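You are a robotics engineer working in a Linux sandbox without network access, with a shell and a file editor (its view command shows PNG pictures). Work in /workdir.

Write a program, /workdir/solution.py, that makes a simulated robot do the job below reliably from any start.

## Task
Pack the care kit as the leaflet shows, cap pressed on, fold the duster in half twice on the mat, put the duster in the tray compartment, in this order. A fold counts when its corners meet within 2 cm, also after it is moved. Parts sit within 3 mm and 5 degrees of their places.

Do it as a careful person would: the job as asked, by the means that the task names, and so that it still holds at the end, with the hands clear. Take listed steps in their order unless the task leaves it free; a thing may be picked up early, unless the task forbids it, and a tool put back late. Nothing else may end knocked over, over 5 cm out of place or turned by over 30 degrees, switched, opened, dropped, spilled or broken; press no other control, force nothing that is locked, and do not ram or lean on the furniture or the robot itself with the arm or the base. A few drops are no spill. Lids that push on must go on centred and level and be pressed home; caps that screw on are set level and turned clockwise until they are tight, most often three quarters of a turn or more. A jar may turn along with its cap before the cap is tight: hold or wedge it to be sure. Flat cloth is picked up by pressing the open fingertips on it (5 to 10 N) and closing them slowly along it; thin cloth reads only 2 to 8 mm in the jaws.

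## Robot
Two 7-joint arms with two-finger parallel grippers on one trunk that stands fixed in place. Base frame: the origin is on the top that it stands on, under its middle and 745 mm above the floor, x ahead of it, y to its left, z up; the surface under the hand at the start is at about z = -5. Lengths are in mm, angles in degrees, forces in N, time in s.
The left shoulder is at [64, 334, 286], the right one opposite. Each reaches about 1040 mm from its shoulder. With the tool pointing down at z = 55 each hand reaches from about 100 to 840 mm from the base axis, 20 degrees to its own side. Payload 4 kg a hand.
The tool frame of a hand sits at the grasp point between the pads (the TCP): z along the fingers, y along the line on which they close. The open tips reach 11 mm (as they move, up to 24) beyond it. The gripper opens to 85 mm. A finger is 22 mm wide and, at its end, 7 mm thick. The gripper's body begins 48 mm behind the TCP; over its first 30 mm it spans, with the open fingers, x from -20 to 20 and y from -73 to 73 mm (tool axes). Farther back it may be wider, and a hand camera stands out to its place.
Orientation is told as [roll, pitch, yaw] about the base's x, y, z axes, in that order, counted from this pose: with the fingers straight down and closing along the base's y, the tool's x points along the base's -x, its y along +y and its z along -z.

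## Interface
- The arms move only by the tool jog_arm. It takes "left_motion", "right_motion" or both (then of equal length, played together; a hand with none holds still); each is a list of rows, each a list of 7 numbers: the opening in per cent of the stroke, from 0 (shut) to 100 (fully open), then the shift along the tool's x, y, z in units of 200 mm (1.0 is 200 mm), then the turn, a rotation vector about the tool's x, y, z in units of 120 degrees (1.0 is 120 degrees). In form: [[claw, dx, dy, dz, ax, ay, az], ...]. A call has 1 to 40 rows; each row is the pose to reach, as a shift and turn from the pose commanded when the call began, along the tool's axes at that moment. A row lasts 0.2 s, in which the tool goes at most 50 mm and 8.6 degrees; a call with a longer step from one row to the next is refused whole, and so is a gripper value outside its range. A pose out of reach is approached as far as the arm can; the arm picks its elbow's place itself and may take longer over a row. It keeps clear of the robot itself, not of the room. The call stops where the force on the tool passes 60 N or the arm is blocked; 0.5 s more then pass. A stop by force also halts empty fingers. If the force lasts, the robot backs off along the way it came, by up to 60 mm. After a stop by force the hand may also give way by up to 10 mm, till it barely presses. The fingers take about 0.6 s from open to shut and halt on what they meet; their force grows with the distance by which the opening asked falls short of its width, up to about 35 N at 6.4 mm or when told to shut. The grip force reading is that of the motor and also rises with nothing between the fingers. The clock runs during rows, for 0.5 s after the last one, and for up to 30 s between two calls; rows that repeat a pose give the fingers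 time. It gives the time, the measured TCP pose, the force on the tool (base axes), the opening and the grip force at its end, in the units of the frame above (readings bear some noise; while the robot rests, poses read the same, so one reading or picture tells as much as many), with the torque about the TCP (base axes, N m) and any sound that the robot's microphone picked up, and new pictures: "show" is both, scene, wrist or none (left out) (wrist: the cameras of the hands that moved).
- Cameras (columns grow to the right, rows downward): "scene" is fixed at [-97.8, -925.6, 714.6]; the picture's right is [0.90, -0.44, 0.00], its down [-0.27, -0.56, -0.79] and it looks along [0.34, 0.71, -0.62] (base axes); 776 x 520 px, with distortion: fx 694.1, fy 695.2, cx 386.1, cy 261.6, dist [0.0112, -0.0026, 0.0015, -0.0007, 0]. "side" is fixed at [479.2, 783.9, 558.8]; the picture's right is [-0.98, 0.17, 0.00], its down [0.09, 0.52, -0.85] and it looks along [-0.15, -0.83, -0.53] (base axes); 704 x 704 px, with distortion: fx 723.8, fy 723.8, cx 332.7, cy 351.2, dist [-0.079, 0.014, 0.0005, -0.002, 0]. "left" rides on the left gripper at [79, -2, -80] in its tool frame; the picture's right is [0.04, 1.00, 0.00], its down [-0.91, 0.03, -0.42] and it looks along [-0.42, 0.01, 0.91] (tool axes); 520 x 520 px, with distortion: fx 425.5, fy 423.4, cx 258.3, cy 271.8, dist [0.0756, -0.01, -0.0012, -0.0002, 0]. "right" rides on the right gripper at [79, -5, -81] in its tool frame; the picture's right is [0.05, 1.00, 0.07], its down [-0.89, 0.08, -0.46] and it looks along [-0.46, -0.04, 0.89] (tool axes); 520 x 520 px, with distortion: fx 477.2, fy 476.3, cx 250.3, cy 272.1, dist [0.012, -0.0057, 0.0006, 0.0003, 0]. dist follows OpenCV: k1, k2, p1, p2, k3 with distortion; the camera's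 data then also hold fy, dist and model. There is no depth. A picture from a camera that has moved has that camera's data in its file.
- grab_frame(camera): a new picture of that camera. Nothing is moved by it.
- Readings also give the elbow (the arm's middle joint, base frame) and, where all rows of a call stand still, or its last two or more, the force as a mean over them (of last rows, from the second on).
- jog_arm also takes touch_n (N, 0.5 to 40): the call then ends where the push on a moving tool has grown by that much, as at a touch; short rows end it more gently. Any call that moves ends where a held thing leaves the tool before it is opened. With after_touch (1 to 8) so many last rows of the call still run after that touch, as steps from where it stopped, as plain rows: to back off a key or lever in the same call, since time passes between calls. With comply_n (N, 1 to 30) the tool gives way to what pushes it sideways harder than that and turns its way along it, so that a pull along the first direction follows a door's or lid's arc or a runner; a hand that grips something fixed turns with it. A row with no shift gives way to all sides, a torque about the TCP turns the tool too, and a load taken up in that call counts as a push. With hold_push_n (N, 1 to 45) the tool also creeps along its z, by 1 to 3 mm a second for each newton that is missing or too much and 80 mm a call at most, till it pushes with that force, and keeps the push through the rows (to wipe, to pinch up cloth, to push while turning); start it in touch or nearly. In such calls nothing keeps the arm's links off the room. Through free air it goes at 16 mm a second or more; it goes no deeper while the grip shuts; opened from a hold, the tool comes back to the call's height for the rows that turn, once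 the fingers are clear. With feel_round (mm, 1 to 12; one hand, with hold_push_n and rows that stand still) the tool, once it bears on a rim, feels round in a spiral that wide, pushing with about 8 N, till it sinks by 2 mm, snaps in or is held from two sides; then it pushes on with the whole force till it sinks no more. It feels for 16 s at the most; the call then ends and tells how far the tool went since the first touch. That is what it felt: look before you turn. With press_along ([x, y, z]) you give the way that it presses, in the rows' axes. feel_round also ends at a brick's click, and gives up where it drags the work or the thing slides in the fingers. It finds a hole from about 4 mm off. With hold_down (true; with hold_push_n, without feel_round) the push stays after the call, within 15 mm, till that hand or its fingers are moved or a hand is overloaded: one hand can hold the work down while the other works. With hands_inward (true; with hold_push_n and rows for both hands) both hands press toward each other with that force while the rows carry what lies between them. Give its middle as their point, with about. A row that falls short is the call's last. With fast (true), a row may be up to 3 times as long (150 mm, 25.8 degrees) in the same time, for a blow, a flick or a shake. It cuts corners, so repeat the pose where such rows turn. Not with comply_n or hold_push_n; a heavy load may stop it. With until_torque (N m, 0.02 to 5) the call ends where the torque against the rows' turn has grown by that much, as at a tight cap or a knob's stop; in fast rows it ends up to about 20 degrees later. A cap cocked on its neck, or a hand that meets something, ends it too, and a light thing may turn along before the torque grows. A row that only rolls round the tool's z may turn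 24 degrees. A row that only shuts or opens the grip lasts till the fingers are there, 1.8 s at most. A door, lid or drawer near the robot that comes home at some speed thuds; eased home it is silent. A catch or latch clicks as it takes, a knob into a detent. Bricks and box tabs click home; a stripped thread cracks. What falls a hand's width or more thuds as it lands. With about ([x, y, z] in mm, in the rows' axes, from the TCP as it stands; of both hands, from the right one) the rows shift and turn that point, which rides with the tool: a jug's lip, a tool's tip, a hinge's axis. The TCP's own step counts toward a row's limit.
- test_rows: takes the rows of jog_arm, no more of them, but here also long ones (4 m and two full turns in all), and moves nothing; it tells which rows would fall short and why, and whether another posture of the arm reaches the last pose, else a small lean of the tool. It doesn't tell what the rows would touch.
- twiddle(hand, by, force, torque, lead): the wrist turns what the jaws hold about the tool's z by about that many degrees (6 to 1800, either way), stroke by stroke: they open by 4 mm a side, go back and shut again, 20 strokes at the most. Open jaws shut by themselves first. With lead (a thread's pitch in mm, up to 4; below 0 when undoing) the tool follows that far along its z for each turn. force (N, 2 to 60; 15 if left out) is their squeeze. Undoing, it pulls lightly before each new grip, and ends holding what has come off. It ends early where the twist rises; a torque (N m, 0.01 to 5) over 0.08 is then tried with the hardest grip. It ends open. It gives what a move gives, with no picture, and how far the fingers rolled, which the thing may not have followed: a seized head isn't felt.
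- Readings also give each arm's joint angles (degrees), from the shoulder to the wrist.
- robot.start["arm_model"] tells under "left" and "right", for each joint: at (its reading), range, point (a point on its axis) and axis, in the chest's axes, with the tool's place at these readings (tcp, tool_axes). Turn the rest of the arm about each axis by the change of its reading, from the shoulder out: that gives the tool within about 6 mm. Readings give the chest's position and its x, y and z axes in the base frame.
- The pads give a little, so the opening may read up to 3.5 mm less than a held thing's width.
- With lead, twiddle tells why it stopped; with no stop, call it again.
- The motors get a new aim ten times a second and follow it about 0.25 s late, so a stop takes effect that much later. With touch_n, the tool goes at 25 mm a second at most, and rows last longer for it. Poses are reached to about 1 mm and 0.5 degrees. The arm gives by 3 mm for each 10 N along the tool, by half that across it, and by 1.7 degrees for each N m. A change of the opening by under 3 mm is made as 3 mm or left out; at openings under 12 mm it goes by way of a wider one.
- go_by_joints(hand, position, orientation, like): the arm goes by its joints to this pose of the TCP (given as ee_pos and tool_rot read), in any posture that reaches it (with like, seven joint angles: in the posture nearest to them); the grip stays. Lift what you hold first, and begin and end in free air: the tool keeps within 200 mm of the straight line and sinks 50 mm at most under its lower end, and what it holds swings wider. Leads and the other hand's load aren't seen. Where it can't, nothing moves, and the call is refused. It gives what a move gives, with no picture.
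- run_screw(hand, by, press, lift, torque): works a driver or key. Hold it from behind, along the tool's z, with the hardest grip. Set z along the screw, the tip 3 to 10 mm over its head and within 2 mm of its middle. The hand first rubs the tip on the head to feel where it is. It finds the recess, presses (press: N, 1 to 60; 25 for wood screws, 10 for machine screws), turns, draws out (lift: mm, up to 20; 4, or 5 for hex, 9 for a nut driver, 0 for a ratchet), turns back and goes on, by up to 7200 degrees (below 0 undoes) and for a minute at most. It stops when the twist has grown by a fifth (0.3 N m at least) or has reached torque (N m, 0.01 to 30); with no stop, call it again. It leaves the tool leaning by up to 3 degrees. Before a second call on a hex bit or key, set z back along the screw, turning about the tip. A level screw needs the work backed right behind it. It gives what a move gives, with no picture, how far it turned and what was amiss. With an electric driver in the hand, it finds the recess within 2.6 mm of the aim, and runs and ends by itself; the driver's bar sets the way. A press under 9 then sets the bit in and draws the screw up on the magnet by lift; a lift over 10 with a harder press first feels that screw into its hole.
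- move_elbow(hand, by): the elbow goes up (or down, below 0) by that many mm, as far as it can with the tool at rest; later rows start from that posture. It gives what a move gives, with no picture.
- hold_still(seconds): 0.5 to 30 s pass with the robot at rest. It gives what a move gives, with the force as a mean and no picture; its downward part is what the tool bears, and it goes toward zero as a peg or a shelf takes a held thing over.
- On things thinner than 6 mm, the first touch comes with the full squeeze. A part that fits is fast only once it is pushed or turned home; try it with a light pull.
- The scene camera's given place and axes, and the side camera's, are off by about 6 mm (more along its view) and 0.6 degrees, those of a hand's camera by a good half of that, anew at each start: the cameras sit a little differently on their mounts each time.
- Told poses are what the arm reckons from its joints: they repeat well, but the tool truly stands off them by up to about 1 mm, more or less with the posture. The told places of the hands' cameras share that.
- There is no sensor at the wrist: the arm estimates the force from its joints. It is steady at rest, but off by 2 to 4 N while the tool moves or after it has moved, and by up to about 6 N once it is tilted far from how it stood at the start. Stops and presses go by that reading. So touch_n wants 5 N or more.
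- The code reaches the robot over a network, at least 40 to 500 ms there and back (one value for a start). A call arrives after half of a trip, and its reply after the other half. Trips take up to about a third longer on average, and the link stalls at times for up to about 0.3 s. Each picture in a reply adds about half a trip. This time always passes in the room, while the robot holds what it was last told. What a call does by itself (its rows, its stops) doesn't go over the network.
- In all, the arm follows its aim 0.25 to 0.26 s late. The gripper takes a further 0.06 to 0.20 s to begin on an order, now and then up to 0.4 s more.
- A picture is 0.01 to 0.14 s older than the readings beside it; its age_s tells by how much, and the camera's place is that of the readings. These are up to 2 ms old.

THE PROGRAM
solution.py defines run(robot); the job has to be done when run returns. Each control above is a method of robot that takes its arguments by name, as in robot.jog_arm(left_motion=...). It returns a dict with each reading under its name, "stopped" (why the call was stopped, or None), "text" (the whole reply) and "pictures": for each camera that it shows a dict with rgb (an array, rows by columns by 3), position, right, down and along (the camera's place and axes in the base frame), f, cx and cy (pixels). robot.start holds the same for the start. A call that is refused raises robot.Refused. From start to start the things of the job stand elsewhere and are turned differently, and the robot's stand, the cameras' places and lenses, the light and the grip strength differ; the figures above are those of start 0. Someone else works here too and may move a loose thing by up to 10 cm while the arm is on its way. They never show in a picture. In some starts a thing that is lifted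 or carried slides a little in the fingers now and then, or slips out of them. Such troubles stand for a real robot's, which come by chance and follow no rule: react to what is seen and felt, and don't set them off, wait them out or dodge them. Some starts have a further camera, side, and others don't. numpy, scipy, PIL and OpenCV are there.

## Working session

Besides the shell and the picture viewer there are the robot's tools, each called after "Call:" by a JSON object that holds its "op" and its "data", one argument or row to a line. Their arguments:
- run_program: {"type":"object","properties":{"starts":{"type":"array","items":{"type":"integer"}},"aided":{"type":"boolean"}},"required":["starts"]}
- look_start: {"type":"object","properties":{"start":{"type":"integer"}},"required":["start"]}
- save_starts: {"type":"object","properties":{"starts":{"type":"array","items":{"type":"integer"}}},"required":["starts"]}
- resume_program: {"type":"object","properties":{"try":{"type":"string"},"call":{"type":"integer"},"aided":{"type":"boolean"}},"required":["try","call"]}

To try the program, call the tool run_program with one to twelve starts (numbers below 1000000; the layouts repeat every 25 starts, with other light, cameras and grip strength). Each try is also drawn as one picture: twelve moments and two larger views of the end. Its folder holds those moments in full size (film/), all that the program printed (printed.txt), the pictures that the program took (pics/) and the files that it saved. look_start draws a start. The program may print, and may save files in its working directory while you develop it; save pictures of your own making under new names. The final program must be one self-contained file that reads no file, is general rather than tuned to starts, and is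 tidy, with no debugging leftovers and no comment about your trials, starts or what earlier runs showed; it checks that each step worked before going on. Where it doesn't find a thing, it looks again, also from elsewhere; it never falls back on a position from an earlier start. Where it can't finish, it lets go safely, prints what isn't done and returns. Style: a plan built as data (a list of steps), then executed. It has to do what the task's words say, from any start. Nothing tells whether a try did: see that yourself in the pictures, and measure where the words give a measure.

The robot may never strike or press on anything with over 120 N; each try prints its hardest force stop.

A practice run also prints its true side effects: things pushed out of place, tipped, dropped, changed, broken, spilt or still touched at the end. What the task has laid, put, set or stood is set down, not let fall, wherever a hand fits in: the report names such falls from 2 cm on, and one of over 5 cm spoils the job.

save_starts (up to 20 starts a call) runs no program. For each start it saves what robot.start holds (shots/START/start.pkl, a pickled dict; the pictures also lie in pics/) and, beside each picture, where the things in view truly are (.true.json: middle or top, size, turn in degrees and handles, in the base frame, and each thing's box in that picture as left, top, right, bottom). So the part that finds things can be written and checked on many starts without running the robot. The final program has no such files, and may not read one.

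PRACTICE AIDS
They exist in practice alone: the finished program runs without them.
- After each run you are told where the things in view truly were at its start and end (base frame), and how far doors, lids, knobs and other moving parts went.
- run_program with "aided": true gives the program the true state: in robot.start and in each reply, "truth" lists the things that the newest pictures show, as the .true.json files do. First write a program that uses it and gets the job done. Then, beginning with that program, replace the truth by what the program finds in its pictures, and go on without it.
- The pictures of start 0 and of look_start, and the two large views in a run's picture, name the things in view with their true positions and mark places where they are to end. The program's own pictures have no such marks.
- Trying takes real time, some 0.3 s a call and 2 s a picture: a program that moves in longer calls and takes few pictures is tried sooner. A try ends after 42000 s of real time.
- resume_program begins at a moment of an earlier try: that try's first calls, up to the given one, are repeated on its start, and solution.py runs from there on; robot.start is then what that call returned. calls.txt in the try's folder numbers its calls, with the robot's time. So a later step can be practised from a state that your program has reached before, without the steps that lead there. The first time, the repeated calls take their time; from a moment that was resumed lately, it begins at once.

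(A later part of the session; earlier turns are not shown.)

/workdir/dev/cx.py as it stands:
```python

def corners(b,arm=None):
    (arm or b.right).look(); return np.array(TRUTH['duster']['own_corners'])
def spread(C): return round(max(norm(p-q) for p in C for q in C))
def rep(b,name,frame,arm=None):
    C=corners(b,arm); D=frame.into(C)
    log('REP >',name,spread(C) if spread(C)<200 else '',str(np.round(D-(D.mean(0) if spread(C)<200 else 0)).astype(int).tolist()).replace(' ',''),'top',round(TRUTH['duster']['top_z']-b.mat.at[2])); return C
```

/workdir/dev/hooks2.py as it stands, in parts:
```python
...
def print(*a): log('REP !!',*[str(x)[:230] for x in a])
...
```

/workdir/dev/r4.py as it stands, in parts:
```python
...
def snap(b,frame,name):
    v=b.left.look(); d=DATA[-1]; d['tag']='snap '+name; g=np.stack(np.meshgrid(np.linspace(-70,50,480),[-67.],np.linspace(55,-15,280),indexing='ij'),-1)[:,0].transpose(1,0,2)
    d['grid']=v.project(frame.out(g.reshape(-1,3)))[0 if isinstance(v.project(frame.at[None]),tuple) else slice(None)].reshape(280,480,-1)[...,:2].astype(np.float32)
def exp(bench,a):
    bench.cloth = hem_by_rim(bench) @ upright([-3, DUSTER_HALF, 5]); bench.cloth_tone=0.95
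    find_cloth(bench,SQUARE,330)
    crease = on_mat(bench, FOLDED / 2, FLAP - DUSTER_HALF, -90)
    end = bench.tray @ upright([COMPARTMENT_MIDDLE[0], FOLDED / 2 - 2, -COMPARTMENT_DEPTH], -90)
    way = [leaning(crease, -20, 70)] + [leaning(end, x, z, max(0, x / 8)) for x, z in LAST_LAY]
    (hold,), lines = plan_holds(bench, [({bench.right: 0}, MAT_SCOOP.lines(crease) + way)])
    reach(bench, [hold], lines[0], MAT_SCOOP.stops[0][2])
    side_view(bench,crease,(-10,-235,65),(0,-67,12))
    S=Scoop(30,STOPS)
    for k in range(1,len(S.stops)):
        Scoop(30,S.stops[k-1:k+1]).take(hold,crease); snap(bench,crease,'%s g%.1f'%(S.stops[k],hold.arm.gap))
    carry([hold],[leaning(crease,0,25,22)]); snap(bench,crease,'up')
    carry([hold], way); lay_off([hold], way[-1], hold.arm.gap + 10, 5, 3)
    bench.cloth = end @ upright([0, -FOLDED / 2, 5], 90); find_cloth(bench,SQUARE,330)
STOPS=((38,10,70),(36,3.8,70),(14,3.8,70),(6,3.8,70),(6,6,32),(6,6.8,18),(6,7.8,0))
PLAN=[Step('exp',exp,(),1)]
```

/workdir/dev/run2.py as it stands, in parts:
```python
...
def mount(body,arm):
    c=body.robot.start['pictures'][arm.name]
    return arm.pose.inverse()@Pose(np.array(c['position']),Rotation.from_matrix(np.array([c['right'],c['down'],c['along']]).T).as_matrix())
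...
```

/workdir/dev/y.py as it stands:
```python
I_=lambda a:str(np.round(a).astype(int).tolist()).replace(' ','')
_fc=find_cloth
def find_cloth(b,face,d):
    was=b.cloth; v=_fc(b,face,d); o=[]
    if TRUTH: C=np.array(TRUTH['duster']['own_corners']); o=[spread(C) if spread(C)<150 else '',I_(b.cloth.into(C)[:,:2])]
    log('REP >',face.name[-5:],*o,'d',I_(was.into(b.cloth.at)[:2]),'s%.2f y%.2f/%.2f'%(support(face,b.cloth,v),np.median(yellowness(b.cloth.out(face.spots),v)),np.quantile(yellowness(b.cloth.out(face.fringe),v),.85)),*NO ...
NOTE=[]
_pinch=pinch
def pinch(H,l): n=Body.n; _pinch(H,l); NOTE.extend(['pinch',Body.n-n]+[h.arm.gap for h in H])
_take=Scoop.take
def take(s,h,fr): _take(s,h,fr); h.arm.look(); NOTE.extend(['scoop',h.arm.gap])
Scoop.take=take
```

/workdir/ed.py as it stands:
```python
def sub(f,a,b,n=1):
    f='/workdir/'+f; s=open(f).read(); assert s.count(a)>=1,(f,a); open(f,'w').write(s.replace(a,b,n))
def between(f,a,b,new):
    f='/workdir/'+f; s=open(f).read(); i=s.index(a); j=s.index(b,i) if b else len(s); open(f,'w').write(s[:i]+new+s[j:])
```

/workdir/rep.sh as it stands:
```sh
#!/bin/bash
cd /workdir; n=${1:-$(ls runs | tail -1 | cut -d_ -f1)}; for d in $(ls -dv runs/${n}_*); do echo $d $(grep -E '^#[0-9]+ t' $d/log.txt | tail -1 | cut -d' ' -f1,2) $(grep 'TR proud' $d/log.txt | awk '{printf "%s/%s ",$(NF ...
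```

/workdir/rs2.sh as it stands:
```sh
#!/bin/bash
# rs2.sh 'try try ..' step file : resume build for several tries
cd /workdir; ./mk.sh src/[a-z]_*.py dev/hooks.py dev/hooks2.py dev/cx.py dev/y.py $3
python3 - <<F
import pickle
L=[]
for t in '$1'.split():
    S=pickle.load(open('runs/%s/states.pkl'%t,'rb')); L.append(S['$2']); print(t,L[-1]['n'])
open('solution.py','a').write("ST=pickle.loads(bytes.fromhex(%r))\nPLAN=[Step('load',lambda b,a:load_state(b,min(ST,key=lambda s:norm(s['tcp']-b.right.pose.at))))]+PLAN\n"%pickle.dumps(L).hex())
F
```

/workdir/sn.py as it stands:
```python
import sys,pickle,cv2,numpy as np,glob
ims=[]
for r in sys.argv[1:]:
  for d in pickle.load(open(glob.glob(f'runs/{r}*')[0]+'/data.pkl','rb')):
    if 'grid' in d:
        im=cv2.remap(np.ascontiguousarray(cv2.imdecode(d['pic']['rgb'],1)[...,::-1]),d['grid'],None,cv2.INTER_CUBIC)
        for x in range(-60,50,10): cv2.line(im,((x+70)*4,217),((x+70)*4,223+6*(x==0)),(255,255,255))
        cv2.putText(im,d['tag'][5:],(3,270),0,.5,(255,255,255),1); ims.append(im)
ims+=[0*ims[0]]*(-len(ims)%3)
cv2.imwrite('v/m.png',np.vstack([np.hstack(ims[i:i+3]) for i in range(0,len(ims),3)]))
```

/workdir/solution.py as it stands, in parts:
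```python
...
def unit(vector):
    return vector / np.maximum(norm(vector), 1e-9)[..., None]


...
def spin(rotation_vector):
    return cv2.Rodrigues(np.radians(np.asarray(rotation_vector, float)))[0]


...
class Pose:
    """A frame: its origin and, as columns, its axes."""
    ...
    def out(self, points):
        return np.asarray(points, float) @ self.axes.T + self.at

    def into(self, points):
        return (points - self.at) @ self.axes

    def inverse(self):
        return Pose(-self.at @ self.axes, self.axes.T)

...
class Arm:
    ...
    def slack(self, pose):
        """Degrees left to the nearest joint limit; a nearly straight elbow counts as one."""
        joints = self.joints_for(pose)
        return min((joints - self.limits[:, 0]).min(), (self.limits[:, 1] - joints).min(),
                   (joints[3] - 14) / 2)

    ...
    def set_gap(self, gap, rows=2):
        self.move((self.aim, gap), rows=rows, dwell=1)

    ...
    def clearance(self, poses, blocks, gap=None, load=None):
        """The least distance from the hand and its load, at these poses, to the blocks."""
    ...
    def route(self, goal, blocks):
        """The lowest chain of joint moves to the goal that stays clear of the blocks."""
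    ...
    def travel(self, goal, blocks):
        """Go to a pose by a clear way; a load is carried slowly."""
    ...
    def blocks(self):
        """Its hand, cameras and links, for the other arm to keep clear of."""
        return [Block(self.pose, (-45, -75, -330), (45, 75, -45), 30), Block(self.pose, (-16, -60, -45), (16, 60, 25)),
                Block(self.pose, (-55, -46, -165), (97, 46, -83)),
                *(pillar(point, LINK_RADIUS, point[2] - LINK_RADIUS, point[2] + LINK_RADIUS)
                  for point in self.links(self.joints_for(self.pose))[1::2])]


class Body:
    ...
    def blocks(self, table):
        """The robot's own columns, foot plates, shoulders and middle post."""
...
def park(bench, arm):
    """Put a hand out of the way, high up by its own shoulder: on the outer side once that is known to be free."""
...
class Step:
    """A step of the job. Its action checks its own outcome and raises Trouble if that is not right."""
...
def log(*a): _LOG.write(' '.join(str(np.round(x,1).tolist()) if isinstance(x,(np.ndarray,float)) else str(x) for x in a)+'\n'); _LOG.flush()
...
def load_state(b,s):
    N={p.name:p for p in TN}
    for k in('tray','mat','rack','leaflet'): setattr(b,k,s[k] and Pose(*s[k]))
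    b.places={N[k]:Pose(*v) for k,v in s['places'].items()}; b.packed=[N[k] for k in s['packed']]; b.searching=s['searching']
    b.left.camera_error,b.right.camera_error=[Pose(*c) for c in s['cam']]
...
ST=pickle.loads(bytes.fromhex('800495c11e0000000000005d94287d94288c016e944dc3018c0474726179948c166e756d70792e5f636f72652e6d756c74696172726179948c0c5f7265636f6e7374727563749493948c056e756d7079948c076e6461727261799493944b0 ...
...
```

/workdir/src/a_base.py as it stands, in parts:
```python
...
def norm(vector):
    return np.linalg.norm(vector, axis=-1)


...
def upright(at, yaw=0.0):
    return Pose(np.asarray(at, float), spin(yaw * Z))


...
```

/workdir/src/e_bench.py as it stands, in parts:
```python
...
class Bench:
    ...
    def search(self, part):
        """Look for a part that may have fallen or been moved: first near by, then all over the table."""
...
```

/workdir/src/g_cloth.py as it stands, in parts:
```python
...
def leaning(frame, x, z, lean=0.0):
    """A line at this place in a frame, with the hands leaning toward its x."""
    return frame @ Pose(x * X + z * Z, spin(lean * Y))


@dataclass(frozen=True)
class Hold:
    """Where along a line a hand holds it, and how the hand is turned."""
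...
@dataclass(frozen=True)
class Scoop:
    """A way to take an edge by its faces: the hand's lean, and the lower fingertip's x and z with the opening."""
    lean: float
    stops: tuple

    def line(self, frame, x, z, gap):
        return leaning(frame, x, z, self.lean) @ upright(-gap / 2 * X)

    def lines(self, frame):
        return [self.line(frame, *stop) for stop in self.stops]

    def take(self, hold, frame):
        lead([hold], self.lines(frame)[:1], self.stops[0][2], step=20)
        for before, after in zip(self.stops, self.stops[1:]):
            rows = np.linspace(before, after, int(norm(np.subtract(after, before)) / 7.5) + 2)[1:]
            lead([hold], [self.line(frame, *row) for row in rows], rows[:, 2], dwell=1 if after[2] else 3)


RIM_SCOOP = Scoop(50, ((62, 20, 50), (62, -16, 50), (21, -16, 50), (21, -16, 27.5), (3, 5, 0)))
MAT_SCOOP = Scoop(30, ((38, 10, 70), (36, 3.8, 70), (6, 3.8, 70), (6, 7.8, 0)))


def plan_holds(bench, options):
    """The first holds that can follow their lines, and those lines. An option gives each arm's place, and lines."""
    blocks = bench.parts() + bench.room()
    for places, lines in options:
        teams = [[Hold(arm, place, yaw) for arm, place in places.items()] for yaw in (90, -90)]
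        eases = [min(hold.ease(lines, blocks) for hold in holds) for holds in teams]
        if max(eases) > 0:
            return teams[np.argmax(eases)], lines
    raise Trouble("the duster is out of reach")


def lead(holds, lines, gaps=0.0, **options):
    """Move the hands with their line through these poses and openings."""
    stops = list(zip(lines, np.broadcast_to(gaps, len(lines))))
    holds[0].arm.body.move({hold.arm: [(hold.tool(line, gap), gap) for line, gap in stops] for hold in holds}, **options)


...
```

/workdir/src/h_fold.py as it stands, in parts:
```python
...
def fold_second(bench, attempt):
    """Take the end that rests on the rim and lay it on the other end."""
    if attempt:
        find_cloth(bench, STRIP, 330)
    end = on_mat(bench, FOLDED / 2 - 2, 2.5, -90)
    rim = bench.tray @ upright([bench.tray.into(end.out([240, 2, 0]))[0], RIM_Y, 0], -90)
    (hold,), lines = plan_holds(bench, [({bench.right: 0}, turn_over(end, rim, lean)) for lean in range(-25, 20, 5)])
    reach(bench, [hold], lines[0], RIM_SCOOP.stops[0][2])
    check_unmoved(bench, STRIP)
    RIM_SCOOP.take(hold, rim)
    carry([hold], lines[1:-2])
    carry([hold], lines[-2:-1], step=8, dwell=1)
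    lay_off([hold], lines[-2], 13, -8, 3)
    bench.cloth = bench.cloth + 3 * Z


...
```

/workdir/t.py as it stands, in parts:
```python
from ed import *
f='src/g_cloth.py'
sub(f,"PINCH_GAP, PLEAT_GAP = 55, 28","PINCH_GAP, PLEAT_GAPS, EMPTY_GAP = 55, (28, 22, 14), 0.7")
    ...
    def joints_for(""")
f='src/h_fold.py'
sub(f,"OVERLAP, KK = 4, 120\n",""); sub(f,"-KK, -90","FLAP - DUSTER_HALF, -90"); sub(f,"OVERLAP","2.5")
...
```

Call:
{"op": "resume_program", "data": {
  "try": "054_start35",
  "call": 451,
  "aided": true
}}

```text
start 35: the program ran to its end; ended at 923 s after 15 calls; force stops 0; side effects: none; picture: runs/060_start35/film.png
truly, at the start (base frame, mm): small wax tin middle [209.0, -405.0, 10.0], turned 169.0 degrees; cork block middle [277.0, -437.0, 13.0], turned -106.0 degrees; oil bottle middle [94.0, -238.0, 38.0], turned -163.0 degrees; wax brush middle [226.0, -324.0, 45.0], turned -92.0 degrees; beech wax stick middle [276.0, -326.0, 30.0], turned -92.0 degrees; walnut wax stick middle [375.0, -329.0, 30.0], turned -92.0 degrees; white wax stick middle [325.0, -327.0, 30.0], turned -92.0 degrees; bottle cap middle [571.0, -228.0, 5.0], turned 144.0 degrees; duster middle [355.0, 252.0, 1.0], its own corners [[203.0, 372.0, 0.0], [230.0, 103.0, 0.0], [506.0, 130.0, 0.0], [479.0, 400.0, 0.0]], 98% lying open; mat top [369.0, 222.0, -1.0], turned -92.0 degrees; tray compartment top [423.0, -126.0, 2.0], turned -95.0 degrees; leaflet middle [655.0, 26.0, 129.0], turned -92.0 degrees; wooden tray middle [353.0, -120.0, 11.0], turned -95.0 degrees
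truly, at the end (base frame, mm): small wax tin middle [293.0, -53.0, 26.0], turned -116.0 degrees; cork block middle [298.0, -117.0, 25.0], turned 84.0 degrees; oil bottle middle [287.0, -180.0, 44.0], turned 172.0 degrees; wax brush middle [230.0, -38.0, 47.0], turned -39.0 degrees; beech wax stick middle [226.0, -83.0, 32.0], turned -35.0 degrees; walnut wax stick middle [222.0, -129.0, 32.0], turned -36.0 degrees; white wax stick middle [218.0, -175.0, 32.0], turned -56.0 degrees; bottle cap middle [287.0, -180.0, 83.0], turned -102.0 degrees; duster middle [441.0, 143.0, 2.0], its own corners [[382.0, 216.0, 1.0], [385.0, 215.0, 2.0], [384.0, 214.0, 3.0], [382.0, 214.0, 0.0]], 27% lying open; mat top [369.0, 222.0, -1.0], turned -92.0 degrees; leaflet middle [655.0, 26.0, 129.0], turned -92.0 degrees; wooden tray middle [353.0, -119.0, 11.0], turned -96.0 degrees
```

```bash
cd /workdir && ./rep.sh; python3 sn.py 060
```

```text
runs/060_start35 #15 t922.4
> twice 4 [[-1,1],[2,0],[1,-1],[-1,-1]] d [-2,-2] s0.66 y0.98/-0.26
> side -6.0 195
!! exp: the left arm has no clear way
!! Not done: exp
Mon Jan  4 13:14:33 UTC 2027Traceback (most recent call last):
  File "/workdir/sn.py", line 9, in <module>
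    ims+=[0*ims[0]]*(-len(ims)%3)
            ~~~^^^
IndexError: list index out of range
```

View /workdir/v/m.png

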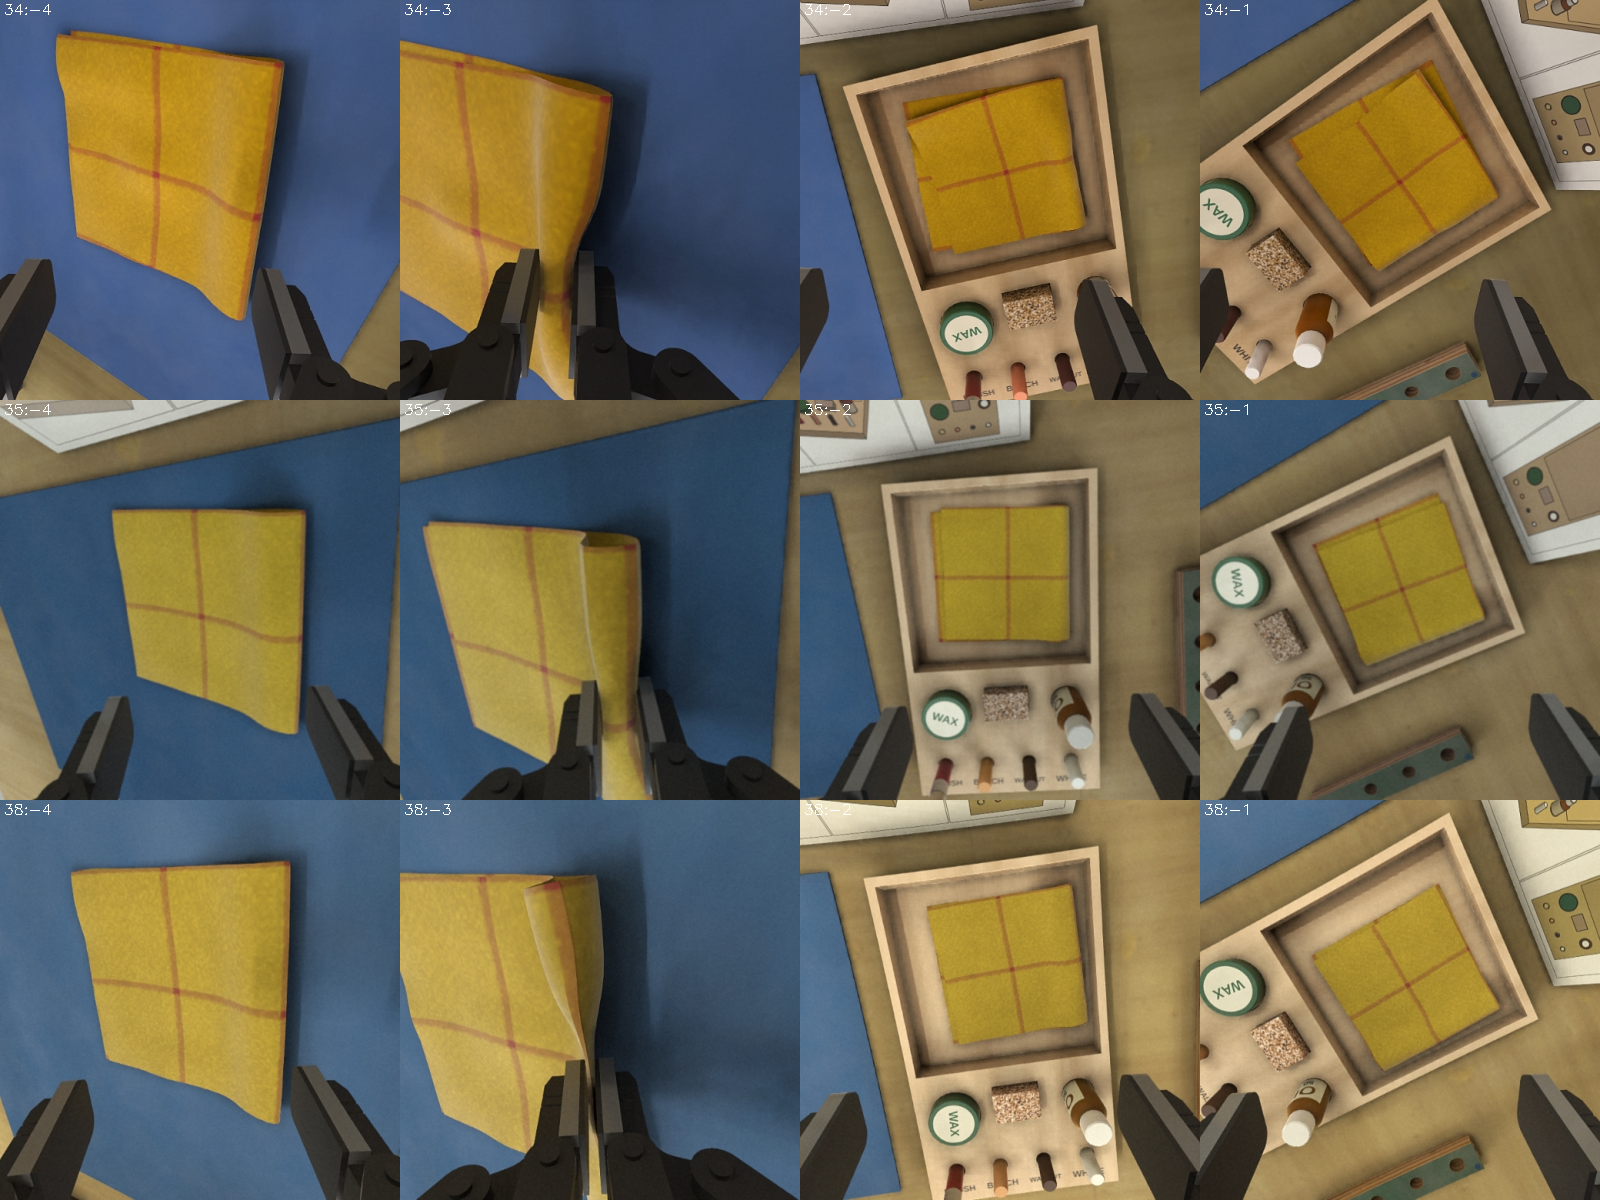

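```bash
cd /workdir && python3 - <<'E'
from ed import *
between('dev/r4.py','def side_view','def snap','''def side_pose(b,frame,target):
    a=b.left; a.aim_gap=0; blocks=b.blocks(a)
    for z,x,y,low,roll in product((55,70,90,115),(-5,-25),(-200,-240),(45,0),range(0,360,15)):
        c=frame.out((x,y,z)); d=unit(frame.out(target)-low*Z-c); r=spin(roll*d)@unit(np.cross(d,Z)); p=Pose(c,np.c_[r,np.cross(d,r),d])@a.mount.inverse()
        if a.slack(p)>3 and frame.into(p.at)[0]<-45 and a.clearance([p,p+55*Z],blocks,0)>14:
            with suppress(Trouble): a.route(p,blocks); log('REP > side',x,y,z,low,roll); return p
def side_view(b,frame,at,target):
    b.left.set_gap(0); b.left.travel(side_pose(b,frame,target),b.blocks(b.left))
''')
E
./rs2.sh '054_start35 054_start34 054_start39' 'check the second fold' dev/r4.py >/dev/null; cat > /tmp/tail.py <<'E'
_f0=find_cloth
def find_cloth(b,f,d): park(b,b.left)
PLAN[0]=Step('load',lambda b,a:load_state(b,ST[0]))
E
cp solution.py /tmp/s.py; cat /tmp/tail.py >> solution.py; python3 dry.py '(10,)'; grep 'REP >' /tmp/dry/log.txt; cp /tmp/s.py solution.py
```

```text
10 slack 7.7 [] ^^^^^^^
  File "solution.py", line 322, in travel
    for pose in self.route(goal, blocks):
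                ~~~~~~~~~~^^^^^^^^^^^^^^
  File "solution.py", line 295, in route
    wanted = min(20, self.clearance([start, goal], blocks) - 2)
                     ~~~~~~~~~~~~~~^^^^^^^^^^^^^^^^^^^^^^^
  File "solution.py", line 276, in clearance
    points = np.vstack([pose.out(skin) for pose in poses])
                        ^^^^^^^^
AttributeError: 'NoneType' object has no attribute 'out'

REP END
```

```bash
cd /workdir && sed -i 's/product((55,70,90,115),(-5,-25),(-200,-240),(45,0),range(0,360,15))/product((70,100,130,170),(-25,-60,-90),(-190,-240),(70,0),range(0,360,20))/; s/frame.into(p.at)\[0\]<-45/frame.into(p.at)[0]<-25/' dev/r4.py; ./rs2.sh '054_start35 054_start34 054_start39' 'check the second fold' dev/r4.py >/dev/null; cp solution.py /tmp/s.py; cat /tmp/tail.py >> solution.py; python3 dry.py '(10,)' | head -1; grep 'REP >' /tmp/dry/log.txt; cp /tmp/s.py solution.py
```

```text
10 slack 7.5 [] 
REP > side -60 -190 130 70 140
```

Call:
{"op": "resume_program", "data": {
  "try": "054_start35",
  "call": 451,
  "aided": true
}}

```text
start 35: the program ran to its end; ended at 979 s after 52 calls; force stops 0; side effects: none; picture: runs/061_start35/film.png
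truly, at the start (base frame, mm): small wax tin middle [209.0, -405.0, 10.0], turned 169.0 degrees; cork block middle [277.0, -437.0, 13.0], turned -106.0 degrees; oil bottle middle [94.0, -238.0, 38.0], turned -163.0 degrees; wax brush middle [226.0, -324.0, 45.0], turned -92.0 degrees; beech wax stick middle [276.0, -326.0, 30.0], turned -92.0 degrees; walnut wax stick middle [375.0, -329.0, 30.0], turned -92.0 degrees; white wax stick middle [325.0, -327.0, 30.0], turned -92.0 degrees; bottle cap middle [571.0, -228.0, 5.0], turned 144.0 degrees; duster middle [355.0, 252.0, 1.0], its own corners [[203.0, 372.0, 0.0], [230.0, 103.0, 0.0], [506.0, 130.0, 0.0], [479.0, 400.0, 0.0]], 98% lying open; mat top [369.0, 222.0, -1.0], turned -92.0 degrees; tray compartment top [423.0, -126.0, 2.0], turned -95.0 degrees; leaflet middle [655.0, 26.0, 129.0], turned -92.0 degrees; wooden tray middle [353.0, -120.0, 11.0], turned -95.0 degrees
truly, at the end (base frame, mm): small wax tin middle [293.0, -53.0, 26.0], turned -116.0 degrees; cork block middle [298.0, -117.0, 25.0], turned 84.0 degrees; oil bottle middle [287.0, -180.0, 44.0], turned 172.0 degrees; wax brush middle [230.0, -38.0, 47.0], turned -39.0 degrees; beech wax stick middle [226.0, -83.0, 32.0], turned -35.0 degrees; walnut wax stick middle [222.0, -129.0, 32.0], turned -36.0 degrees; white wax stick middle [218.0, -175.0, 32.0], turned -56.0 degrees; bottle cap middle [287.0, -180.0, 83.0], turned -102.0 degrees; duster middle [421.0, -132.0, 5.0], its own corners [[364.0, -52.0, 4.0], [368.0, -63.0, 5.0], [367.0, -63.0, 6.0], [363.0, -55.0, 3.0]], 28% lying open; mat top [369.0, 222.0, -1.0], turned -92.0 degrees; tray compartment top [423.0, -126.0, 2.0], turned -96.0 degrees; wooden tray middle [353.0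, -119.0, 11.0], turned -96.0 degrees; leaflet middle [655.0, 26.0, 129.0], turned -92.0 degrees
```

```bash
cd /workdir && ./rep.sh; rm v/m.png; python3 sn.py 061
```

```text
runs/061_start35 #51 t978.3
> twice 4 [[-1,1],[2,0],[1,-1],[-1,-1]] d [-2,-2] s0.67 y0.98/-0.26
> side -90 -190 100 70 180
> twice 12 [[-1,1],[4,-10],[3,-10],[-2,-3]] d [4,1] s0.64 y0.98/0.25 scoop 70.5 scoop 70.5 scoop 70.5 scoop 32.1 scoop 18.0 scoop 14.4
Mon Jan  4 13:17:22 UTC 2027
```

View /workdir/v/m.png

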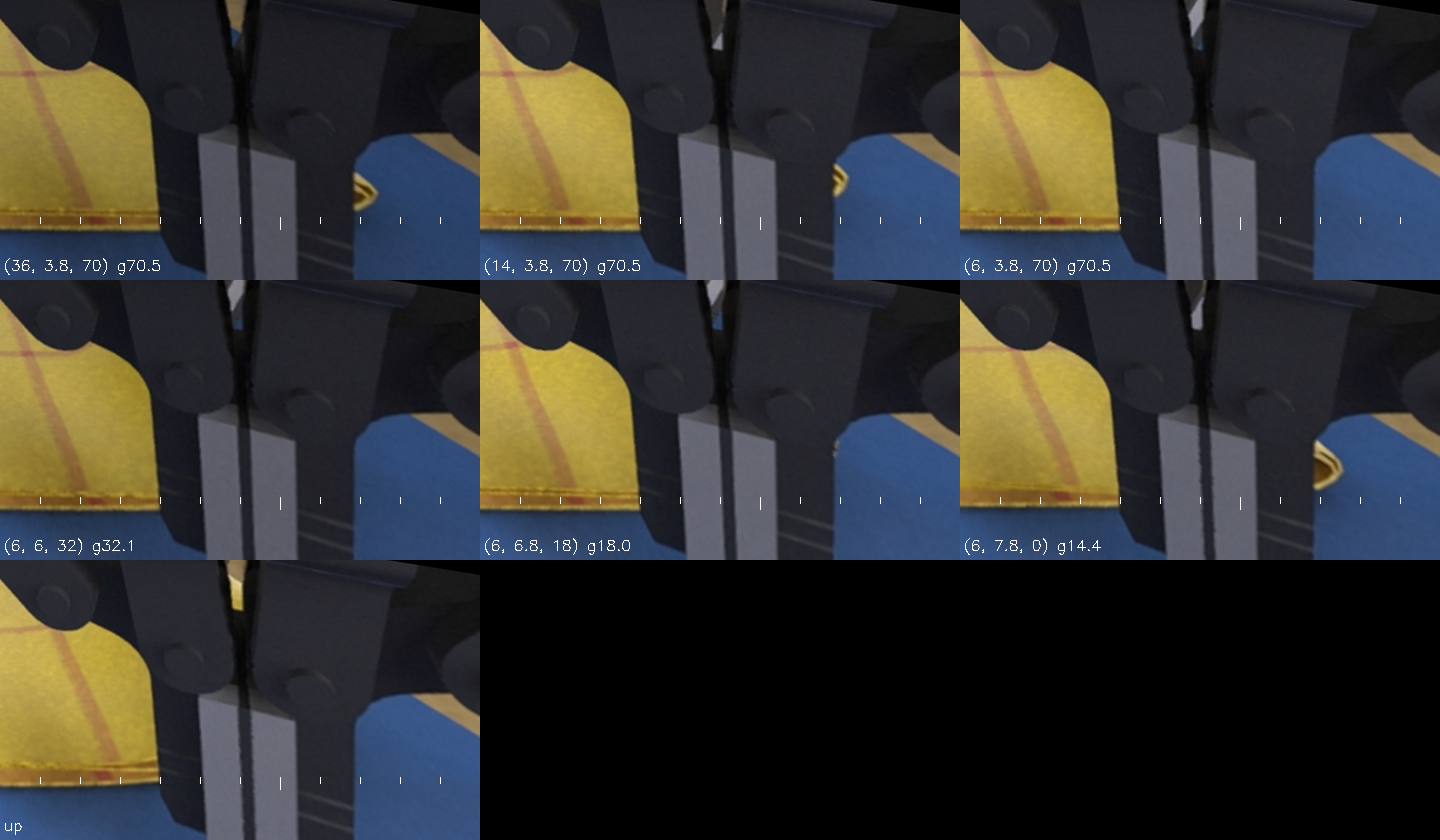

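```bash
cd /workdir && sed -i 's/b.left.travel(side_pose(b,frame,target),b.blocks(b.left))/&; log("REP >",b.left.clearance([b.left.aim],b.blocks(b.left),80)); b.left.set_gap(80,4)/; s/np.linspace(-70,50,480)/np.linspace(-70,50,480)/' dev/r4.py; ./rs2.sh '054_start35 054_start34 054_start39' 'check the second fold' dev/r4.py >/dev/null
```

```text
(no output)
```

Call:
{"op": "resume_program", "data": {
  "try": "054_start35",
  "call": 451,
  "aided": true
}}

```text
start 35: the program ran to its end; ended at 982 s after 53 calls; force stops 0; side effects: none; picture: runs/062_start35/film.png
truly, at the start (base frame, mm): small wax tin middle [209.0, -405.0, 10.0], turned 169.0 degrees; cork block middle [277.0, -437.0, 13.0], turned -106.0 degrees; oil bottle middle [94.0, -238.0, 38.0], turned -163.0 degrees; wax brush middle [226.0, -324.0, 45.0], turned -92.0 degrees; beech wax stick middle [276.0, -326.0, 30.0], turned -92.0 degrees; walnut wax stick middle [375.0, -329.0, 30.0], turned -92.0 degrees; white wax stick middle [325.0, -327.0, 30.0], turned -92.0 degrees; bottle cap middle [571.0, -228.0, 5.0], turned 144.0 degrees; duster middle [355.0, 252.0, 1.0], its own corners [[203.0, 372.0, 0.0], [230.0, 103.0, 0.0], [506.0, 130.0, 0.0], [479.0, 400.0, 0.0]], 98% lying open; mat top [369.0, 222.0, -1.0], turned -92.0 degrees; tray compartment top [423.0, -126.0, 2.0], turned -95.0 degrees; leaflet middle [655.0, 26.0, 129.0], turned -92.0 degrees; wooden tray middle [353.0, -120.0, 11.0], turned -95.0 degrees
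truly, at the end (base frame, mm): small wax tin middle [293.0, -53.0, 26.0], turned -116.0 degrees; cork block middle [298.0, -117.0, 25.0], turned 84.0 degrees; oil bottle middle [287.0, -180.0, 44.0], turned 172.0 degrees; wax brush middle [230.0, -38.0, 47.0], turned -39.0 degrees; beech wax stick middle [226.0, -83.0, 32.0], turned -35.0 degrees; walnut wax stick middle [222.0, -129.0, 32.0], turned -36.0 degrees; white wax stick middle [218.0, -175.0, 32.0], turned -56.0 degrees; bottle cap middle [287.0, -180.0, 83.0], turned -102.0 degrees; duster middle [421.0, -132.0, 5.0], its own corners [[364.0, -53.0, 4.0], [368.0, -62.0, 5.0], [368.0, -62.0, 6.0], [363.0, -56.0, 3.0]], 28% lying open; mat top [369.0, 222.0, -1.0], turned -92.0 degrees; tray compartment top [423.0, -126.0, 2.0], turned -96.0 degrees; wooden tray middle [353.0, -119.0, 11.0], turned -96.0 degrees; leaflet middle [655.0, 26.0, 129.0], turned -92.0 degrees
```

```bash
cd /workdir && ./rep.sh; rm v/m.png; python3 sn.py 062
```

```text
runs/062_start35 #52 t981.1
> twice 4 [[-1,1],[2,0],[1,-1],[-1,-1]] d [-2,-2] s0.66 y0.97/-0.26
> side -90 -190 100 70 180
> 23.8
> twice 10 [[-1,0],[4,-8],[4,-8],[-2,-3]] d [4,0] s0.61 y0.98/0.25 scoop 70.5 scoop 70.5 scoop 70.5 scoop 32.1 scoop 18.0 scoop 14.4
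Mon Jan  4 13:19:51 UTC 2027
```

View /workdir/v/m.png

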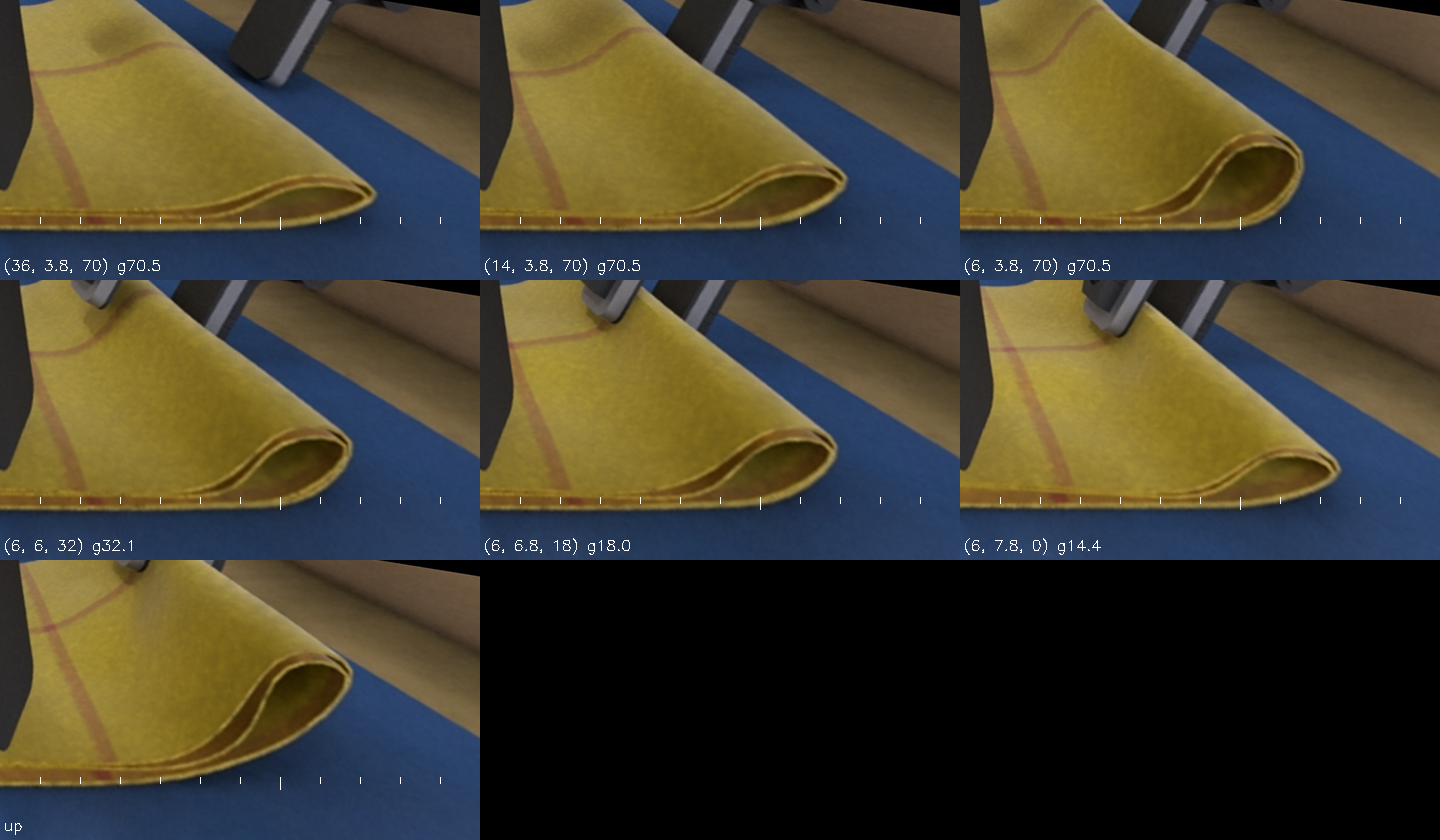

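```bash
cd /workdir && sed -i 's/^STOPS=.*/STOPS=((32,14,37),(32,3.8,37),(19,3.8,22),(11.3,3.8,13),(3,5.5,0))/' dev/r4.py; ./rs2.sh '054_start35 054_start34 054_start39' 'check the second fold' dev/r4.py >/dev/null
```

```text
(no output)
```

Call:
{"op": "resume_program", "data": {
  "try": "054_start35",
  "call": 451,
  "aided": true
}}

```text
start 35: the program ran to its end; ended at 977 s after 45 calls; force stops 0; side effects: none; picture: runs/063_start35/film.png
truly, at the start (base frame, mm): small wax tin middle [209.0, -405.0, 10.0], turned 169.0 degrees; cork block middle [277.0, -437.0, 13.0], turned -106.0 degrees; oil bottle middle [94.0, -238.0, 38.0], turned -163.0 degrees; wax brush middle [226.0, -324.0, 45.0], turned -92.0 degrees; beech wax stick middle [276.0, -326.0, 30.0], turned -92.0 degrees; walnut wax stick middle [375.0, -329.0, 30.0], turned -92.0 degrees; white wax stick middle [325.0, -327.0, 30.0], turned -92.0 degrees; bottle cap middle [571.0, -228.0, 5.0], turned 144.0 degrees; duster middle [355.0, 252.0, 1.0], its own corners [[203.0, 372.0, 0.0], [230.0, 103.0, 0.0], [506.0, 130.0, 0.0], [479.0, 400.0, 0.0]], 98% lying open; mat top [369.0, 222.0, -1.0], turned -92.0 degrees; tray compartment top [423.0, -126.0, 2.0], turned -95.0 degrees; leaflet middle [655.0, 26.0, 129.0], turned -92.0 degrees; wooden tray middle [353.0, -120.0, 11.0], turned -95.0 degrees
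truly, at the end (base frame, mm): small wax tin middle [293.0, -53.0, 26.0], turned -116.0 degrees; cork block middle [298.0, -117.0, 25.0], turned 84.0 degrees; oil bottle middle [287.0, -180.0, 44.0], turned 172.0 degrees; wax brush middle [230.0, -38.0, 47.0], turned -39.0 degrees; beech wax stick middle [226.0, -83.0, 32.0], turned -35.0 degrees; walnut wax stick middle [222.0, -129.0, 32.0], turned -36.0 degrees; white wax stick middle [218.0, -175.0, 32.0], turned -56.0 degrees; bottle cap middle [287.0, -180.0, 83.0], turned -102.0 degrees; duster middle [427.0, -126.0, 6.0], its own corners [[376.0, -44.0, 4.0], [363.0, -63.0, 4.0], [358.0, -68.0, 4.0], [376.0, -50.0, 3.0]], 27% lying open; mat top [369.0, 222.0, -1.0], turned -92.0 degrees; tray compartment top [423.0, -126.0, 2.0], turned -96.0 degrees; wooden tray middle [353.0, -119.0, 11.0], turned -96.0 degrees; leaflet middle [655.0, 26.0, 129.0], turned -92.0 degrees
```

```bash
cd /workdir && ./rep.sh; rm v/m.png; python3 sn.py 063
```

```text
runs/063_start35 #44 t977.0
> twice 4 [[-1,1],[2,0],[1,-1],[-1,-1]] d [-2,-2] s0.67 y0.98/-0.26
> side -90 -190 100 70 180
> 23.8
> twice 30 [[16,20],[4,1],[-1,-5],[16,14]] d [-1,-10] s0.47 y0.98/0.25 scoop 37.5 scoop 21.6 scoop 15.6 scoop 14.7
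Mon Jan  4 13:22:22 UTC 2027
```

View /workdir/v/m.png

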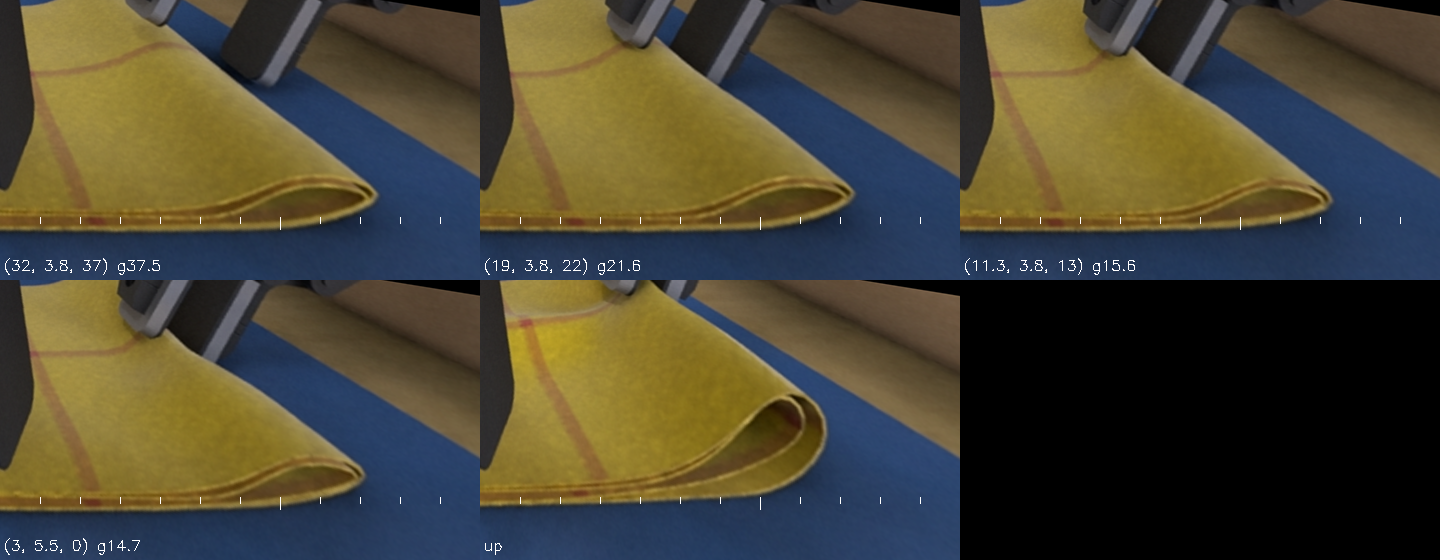

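```bash
cd /workdir && cat > ct.py <<'E'
import sys,glob,re,numpy as np
for r in sys.argv[1:]:
  for d in sorted(glob.glob(f'runs/{r}_*'),key=lambda d:int(d.split('start')[1])):
    T=open(d+'/log.txt').read(); L=[l for l in T.split('\n') if l.startswith('REP >')]
    C=lambda k:[np.array(eval(re.search(r'\[\[.*?\]\]',l).group())) for l in L if k in l and '[[' in l]
    o,t=C(' once'),C('twice'); g=re.findall(r'scoop (?:um\S+ )?([\d.]+)',' '.join(L)); s=re.findall(r'twice (\d+)',' '.join(L))
    f=lambda c:'in%s out%s'%(tuple((c[1]-c[0]).tolist()),tuple((c[2]-c[3]).tolist()))
    print(d[5:].replace('_start',':'),''.join(re.findall(r'REP > V (.*)',T)).replace("'",''),'end',o and (o[0][1:3,1]).tolist(),'|',t and f(t[0]),'g',*g,'|',len(t)>1 and f(t[-1]),'S',*s,*[l[7:70] for l in T.split('\n') if l.startswith(('REP !!','REP CRASH'))][:1])
E
python3 ct.py 050 051 052 053 054 | sed 's/, /,/g'
```

```text
050:6  end [] | [] g | False S
051:6  end [] | [] g | False S
052:0 (KK,114) end [-267,-270] | in(2,9) out(5,8) g 2.0 3.6 | in(1,1) out(2,1) S 11 4
052:3  end [-269,-270] | in(3,3) out(3,4) g 2.3 3.6 | in(1,0) out(-1,-2) S 5 5
052:5  end [-270,-271] | in(3,13) out(2,10) g 1.9 3.6 | in(0,1) out(-1,0) S 15 5
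052:6  end [-268,-270] | in(2,-1) out(1,2) g 2.4 13.3 | in(5,-3) out(3,-6) S 4 9
052:8 (KK,114) end [-267,-270] | in(2,5) out(4,5) g 2.4 5.3 | in(0,3) out(1,3) S 7 8
052:12 (KK,114) end [-268,-270] | in(1,0) out(3,0) g 2.0 13.7 | in(3,-6) out(3,-6) S 4 9
052:18 (KK,114) end [] | [] g | False S fold the duster in half: the left hand does not hold the duster
052:21  end [-270,-273] | in(3,7) out(7,11) g 1.9 2.9 | in(2,3) out(3,3) S 13 7
053:18  end [] | [] g | False S
054:27  end [-268,-231] | in(3,16) out(24,2) g 2.2 11.2 | in(6,9) out(6,-15) S 32 33
054:34  end [-264,-269] | in(-2,8) out(4,8) g 2.3 12.0 | in(-1,2) out(-6,-11) S 11 20
054:35  end [-270,-270] | in(3,-1) out(2,0) g 2.4 14.4 | in(4,-7) out(4,-6) S 4 9
054:38  end [-267,-267] | in(1,6) out(0,3) g 1.9 3.3 | in(-1,2) out(-1,-3) S 7 6
054:39  end [-268,-269] | in(3,-1) out(1,-1) g 2.5 13.6 | in(5,-9) out(4,-7) S 4 11
054:43  end [-264,-271] | in(-2,6) out(7,11) g 2.4 5.9 | in(-2,1) out(0,0) S 14 5
```

```bash
cd /workdir && cp -r src old/src_063 && python3 - <<'E'
from ed import *
f='src/g_cloth.py'
between(f,'@dataclass(frozen=True)\nclass Scoop','def plan_holds','''class Scoop:
    """A way to take an edge by its faces. Each stop gives x and z of the lower fingertip, the lean and the opening."""

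    def __init__(self, *stops):
        self.stops = np.array(stops, float)
        self.lean, self.gap = self.stops[0, 2:]

    def lines(self, frame, stops=None):
        return [leaning(frame, x, z, lean) @ upright(-gap / 2 * X)
                for x, z, lean, gap in (self.stops if stops is None else stops)]

    def take(self, hold, frame):
        lead([hold], self.lines(frame)[:1], self.gap, step=20)
        for before, after in zip(self.stops, self.stops[1:]):
            rows = np.linspace(before, after, int(norm(after - before) / 7.5) + 2)[1:]
            lead([hold], self.lines(frame, rows), rows[:, 3], dwell=1 if after[3] else 3)


RIM_SCOOP = Scoop((62, 20, 50, 50), (62, -16, 50, 50), (21, -16, 50, 50), (21, -16, 50, 27.5), (3, 5, 50, 0))
MAT_SCOOP = Scoop((32, 14, 30, 37), (32, 3.8, 30, 37), (19.5, 3.8, 30, 21), (14, 10, -10, 21), (6, 3.8, 30, 25),
                  (6, 7.8, 30, 0))


''')
f='src/h_fold.py'
sub(f,'RIM_SCOOP.stops[0][2]','RIM_SCOOP.gap'); sub(f,'MAT_SCOOP.stops[0][2]','MAT_SCOOP.gap')
f='dev/r4.py'
sub(f,'MAT_SCOOP.stops[0][2]','MAT_SCOOP.gap'); sub(f,'S=Scoop(30,STOPS)','S=MAT_SCOOP'); sub(f,'Scoop(30,S.stops[k-1:k+1])','Scoop(*S.stops[k-1:k+1])')
E
./rs2.sh '054_start35 054_start34 054_start39' 'check the second fold' dev/r4.py | grep undef
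```

```text
(no output)
```

Call:
{"op": "resume_program", "data": {
  "try": "054_start35",
  "call": 451,
  "aided": true
}}

```text
start 35: the program ran to its end; ended at 981 s after 49 calls; force stops 0; side effects: none; picture: runs/064_start35/film.png
truly, at the start (base frame, mm): small wax tin middle [209.0, -405.0, 10.0], turned 169.0 degrees; cork block middle [277.0, -437.0, 13.0], turned -106.0 degrees; oil bottle middle [94.0, -238.0, 38.0], turned -163.0 degrees; wax brush middle [226.0, -324.0, 45.0], turned -92.0 degrees; beech wax stick middle [276.0, -326.0, 30.0], turned -92.0 degrees; walnut wax stick middle [375.0, -329.0, 30.0], turned -92.0 degrees; white wax stick middle [325.0, -327.0, 30.0], turned -92.0 degrees; bottle cap middle [571.0, -228.0, 5.0], turned 144.0 degrees; duster middle [355.0, 252.0, 1.0], its own corners [[203.0, 372.0, 0.0], [230.0, 103.0, 0.0], [506.0, 130.0, 0.0], [479.0, 400.0, 0.0]], 98% lying open; mat top [369.0, 222.0, -1.0], turned -92.0 degrees; tray compartment top [423.0, -126.0, 2.0], turned -95.0 degrees; leaflet middle [655.0, 26.0, 129.0], turned -92.0 degrees; wooden tray middle [353.0, -120.0, 11.0], turned -95.0 degrees
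truly, at the end (base frame, mm): small wax tin middle [293.0, -53.0, 26.0], turned -116.0 degrees; cork block middle [298.0, -117.0, 25.0], turned 84.0 degrees; oil bottle middle [287.0, -180.0, 44.0], turned 172.0 degrees; wax brush middle [230.0, -38.0, 47.0], turned -39.0 degrees; beech wax stick middle [226.0, -83.0, 32.0], turned -35.0 degrees; walnut wax stick middle [222.0, -129.0, 32.0], turned -36.0 degrees; white wax stick middle [218.0, -175.0, 32.0], turned -56.0 degrees; bottle cap middle [287.0, -180.0, 83.0], turned -102.0 degrees; duster middle [416.0, -123.0, 6.0], its own corners [[352.0, -46.0, 4.0], [361.0, -59.0, 5.0], [360.0, -60.0, 6.0], [350.0, -53.0, 3.0]], 28% lying open; mat top [369.0, 222.0, -1.0], turned -92.0 degrees; tray compartment top [423.0, -126.0, 2.0], turned -96.0 degrees; wooden tray middle [353.0, -119.0, 11.0], turned -96.0 degrees; leaflet middle [655.0, 26.0, 129.0], turned -92.0 degrees
```

```bash
cd /workdir && ./rep.sh; rm v/m.png; python3 sn.py 064
```

```text
runs/064_start35 #48 t980.5
> twice 4 [[-1,1],[2,0],[1,-1],[-1,-1]] d [-2,-2] s0.65 y0.97/-0.26
> side -90 -190 100 70 180
> 23.8
> twice 16 [[-8,10],[3,-2],[2,-3],[-9,3]] d [-2,-4] s0.51 y0.98/0.27 scoop 37.2 scoop 20.7 scoop 20.7 scoop 24.3 scoop 13.2
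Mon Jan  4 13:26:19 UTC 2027
```

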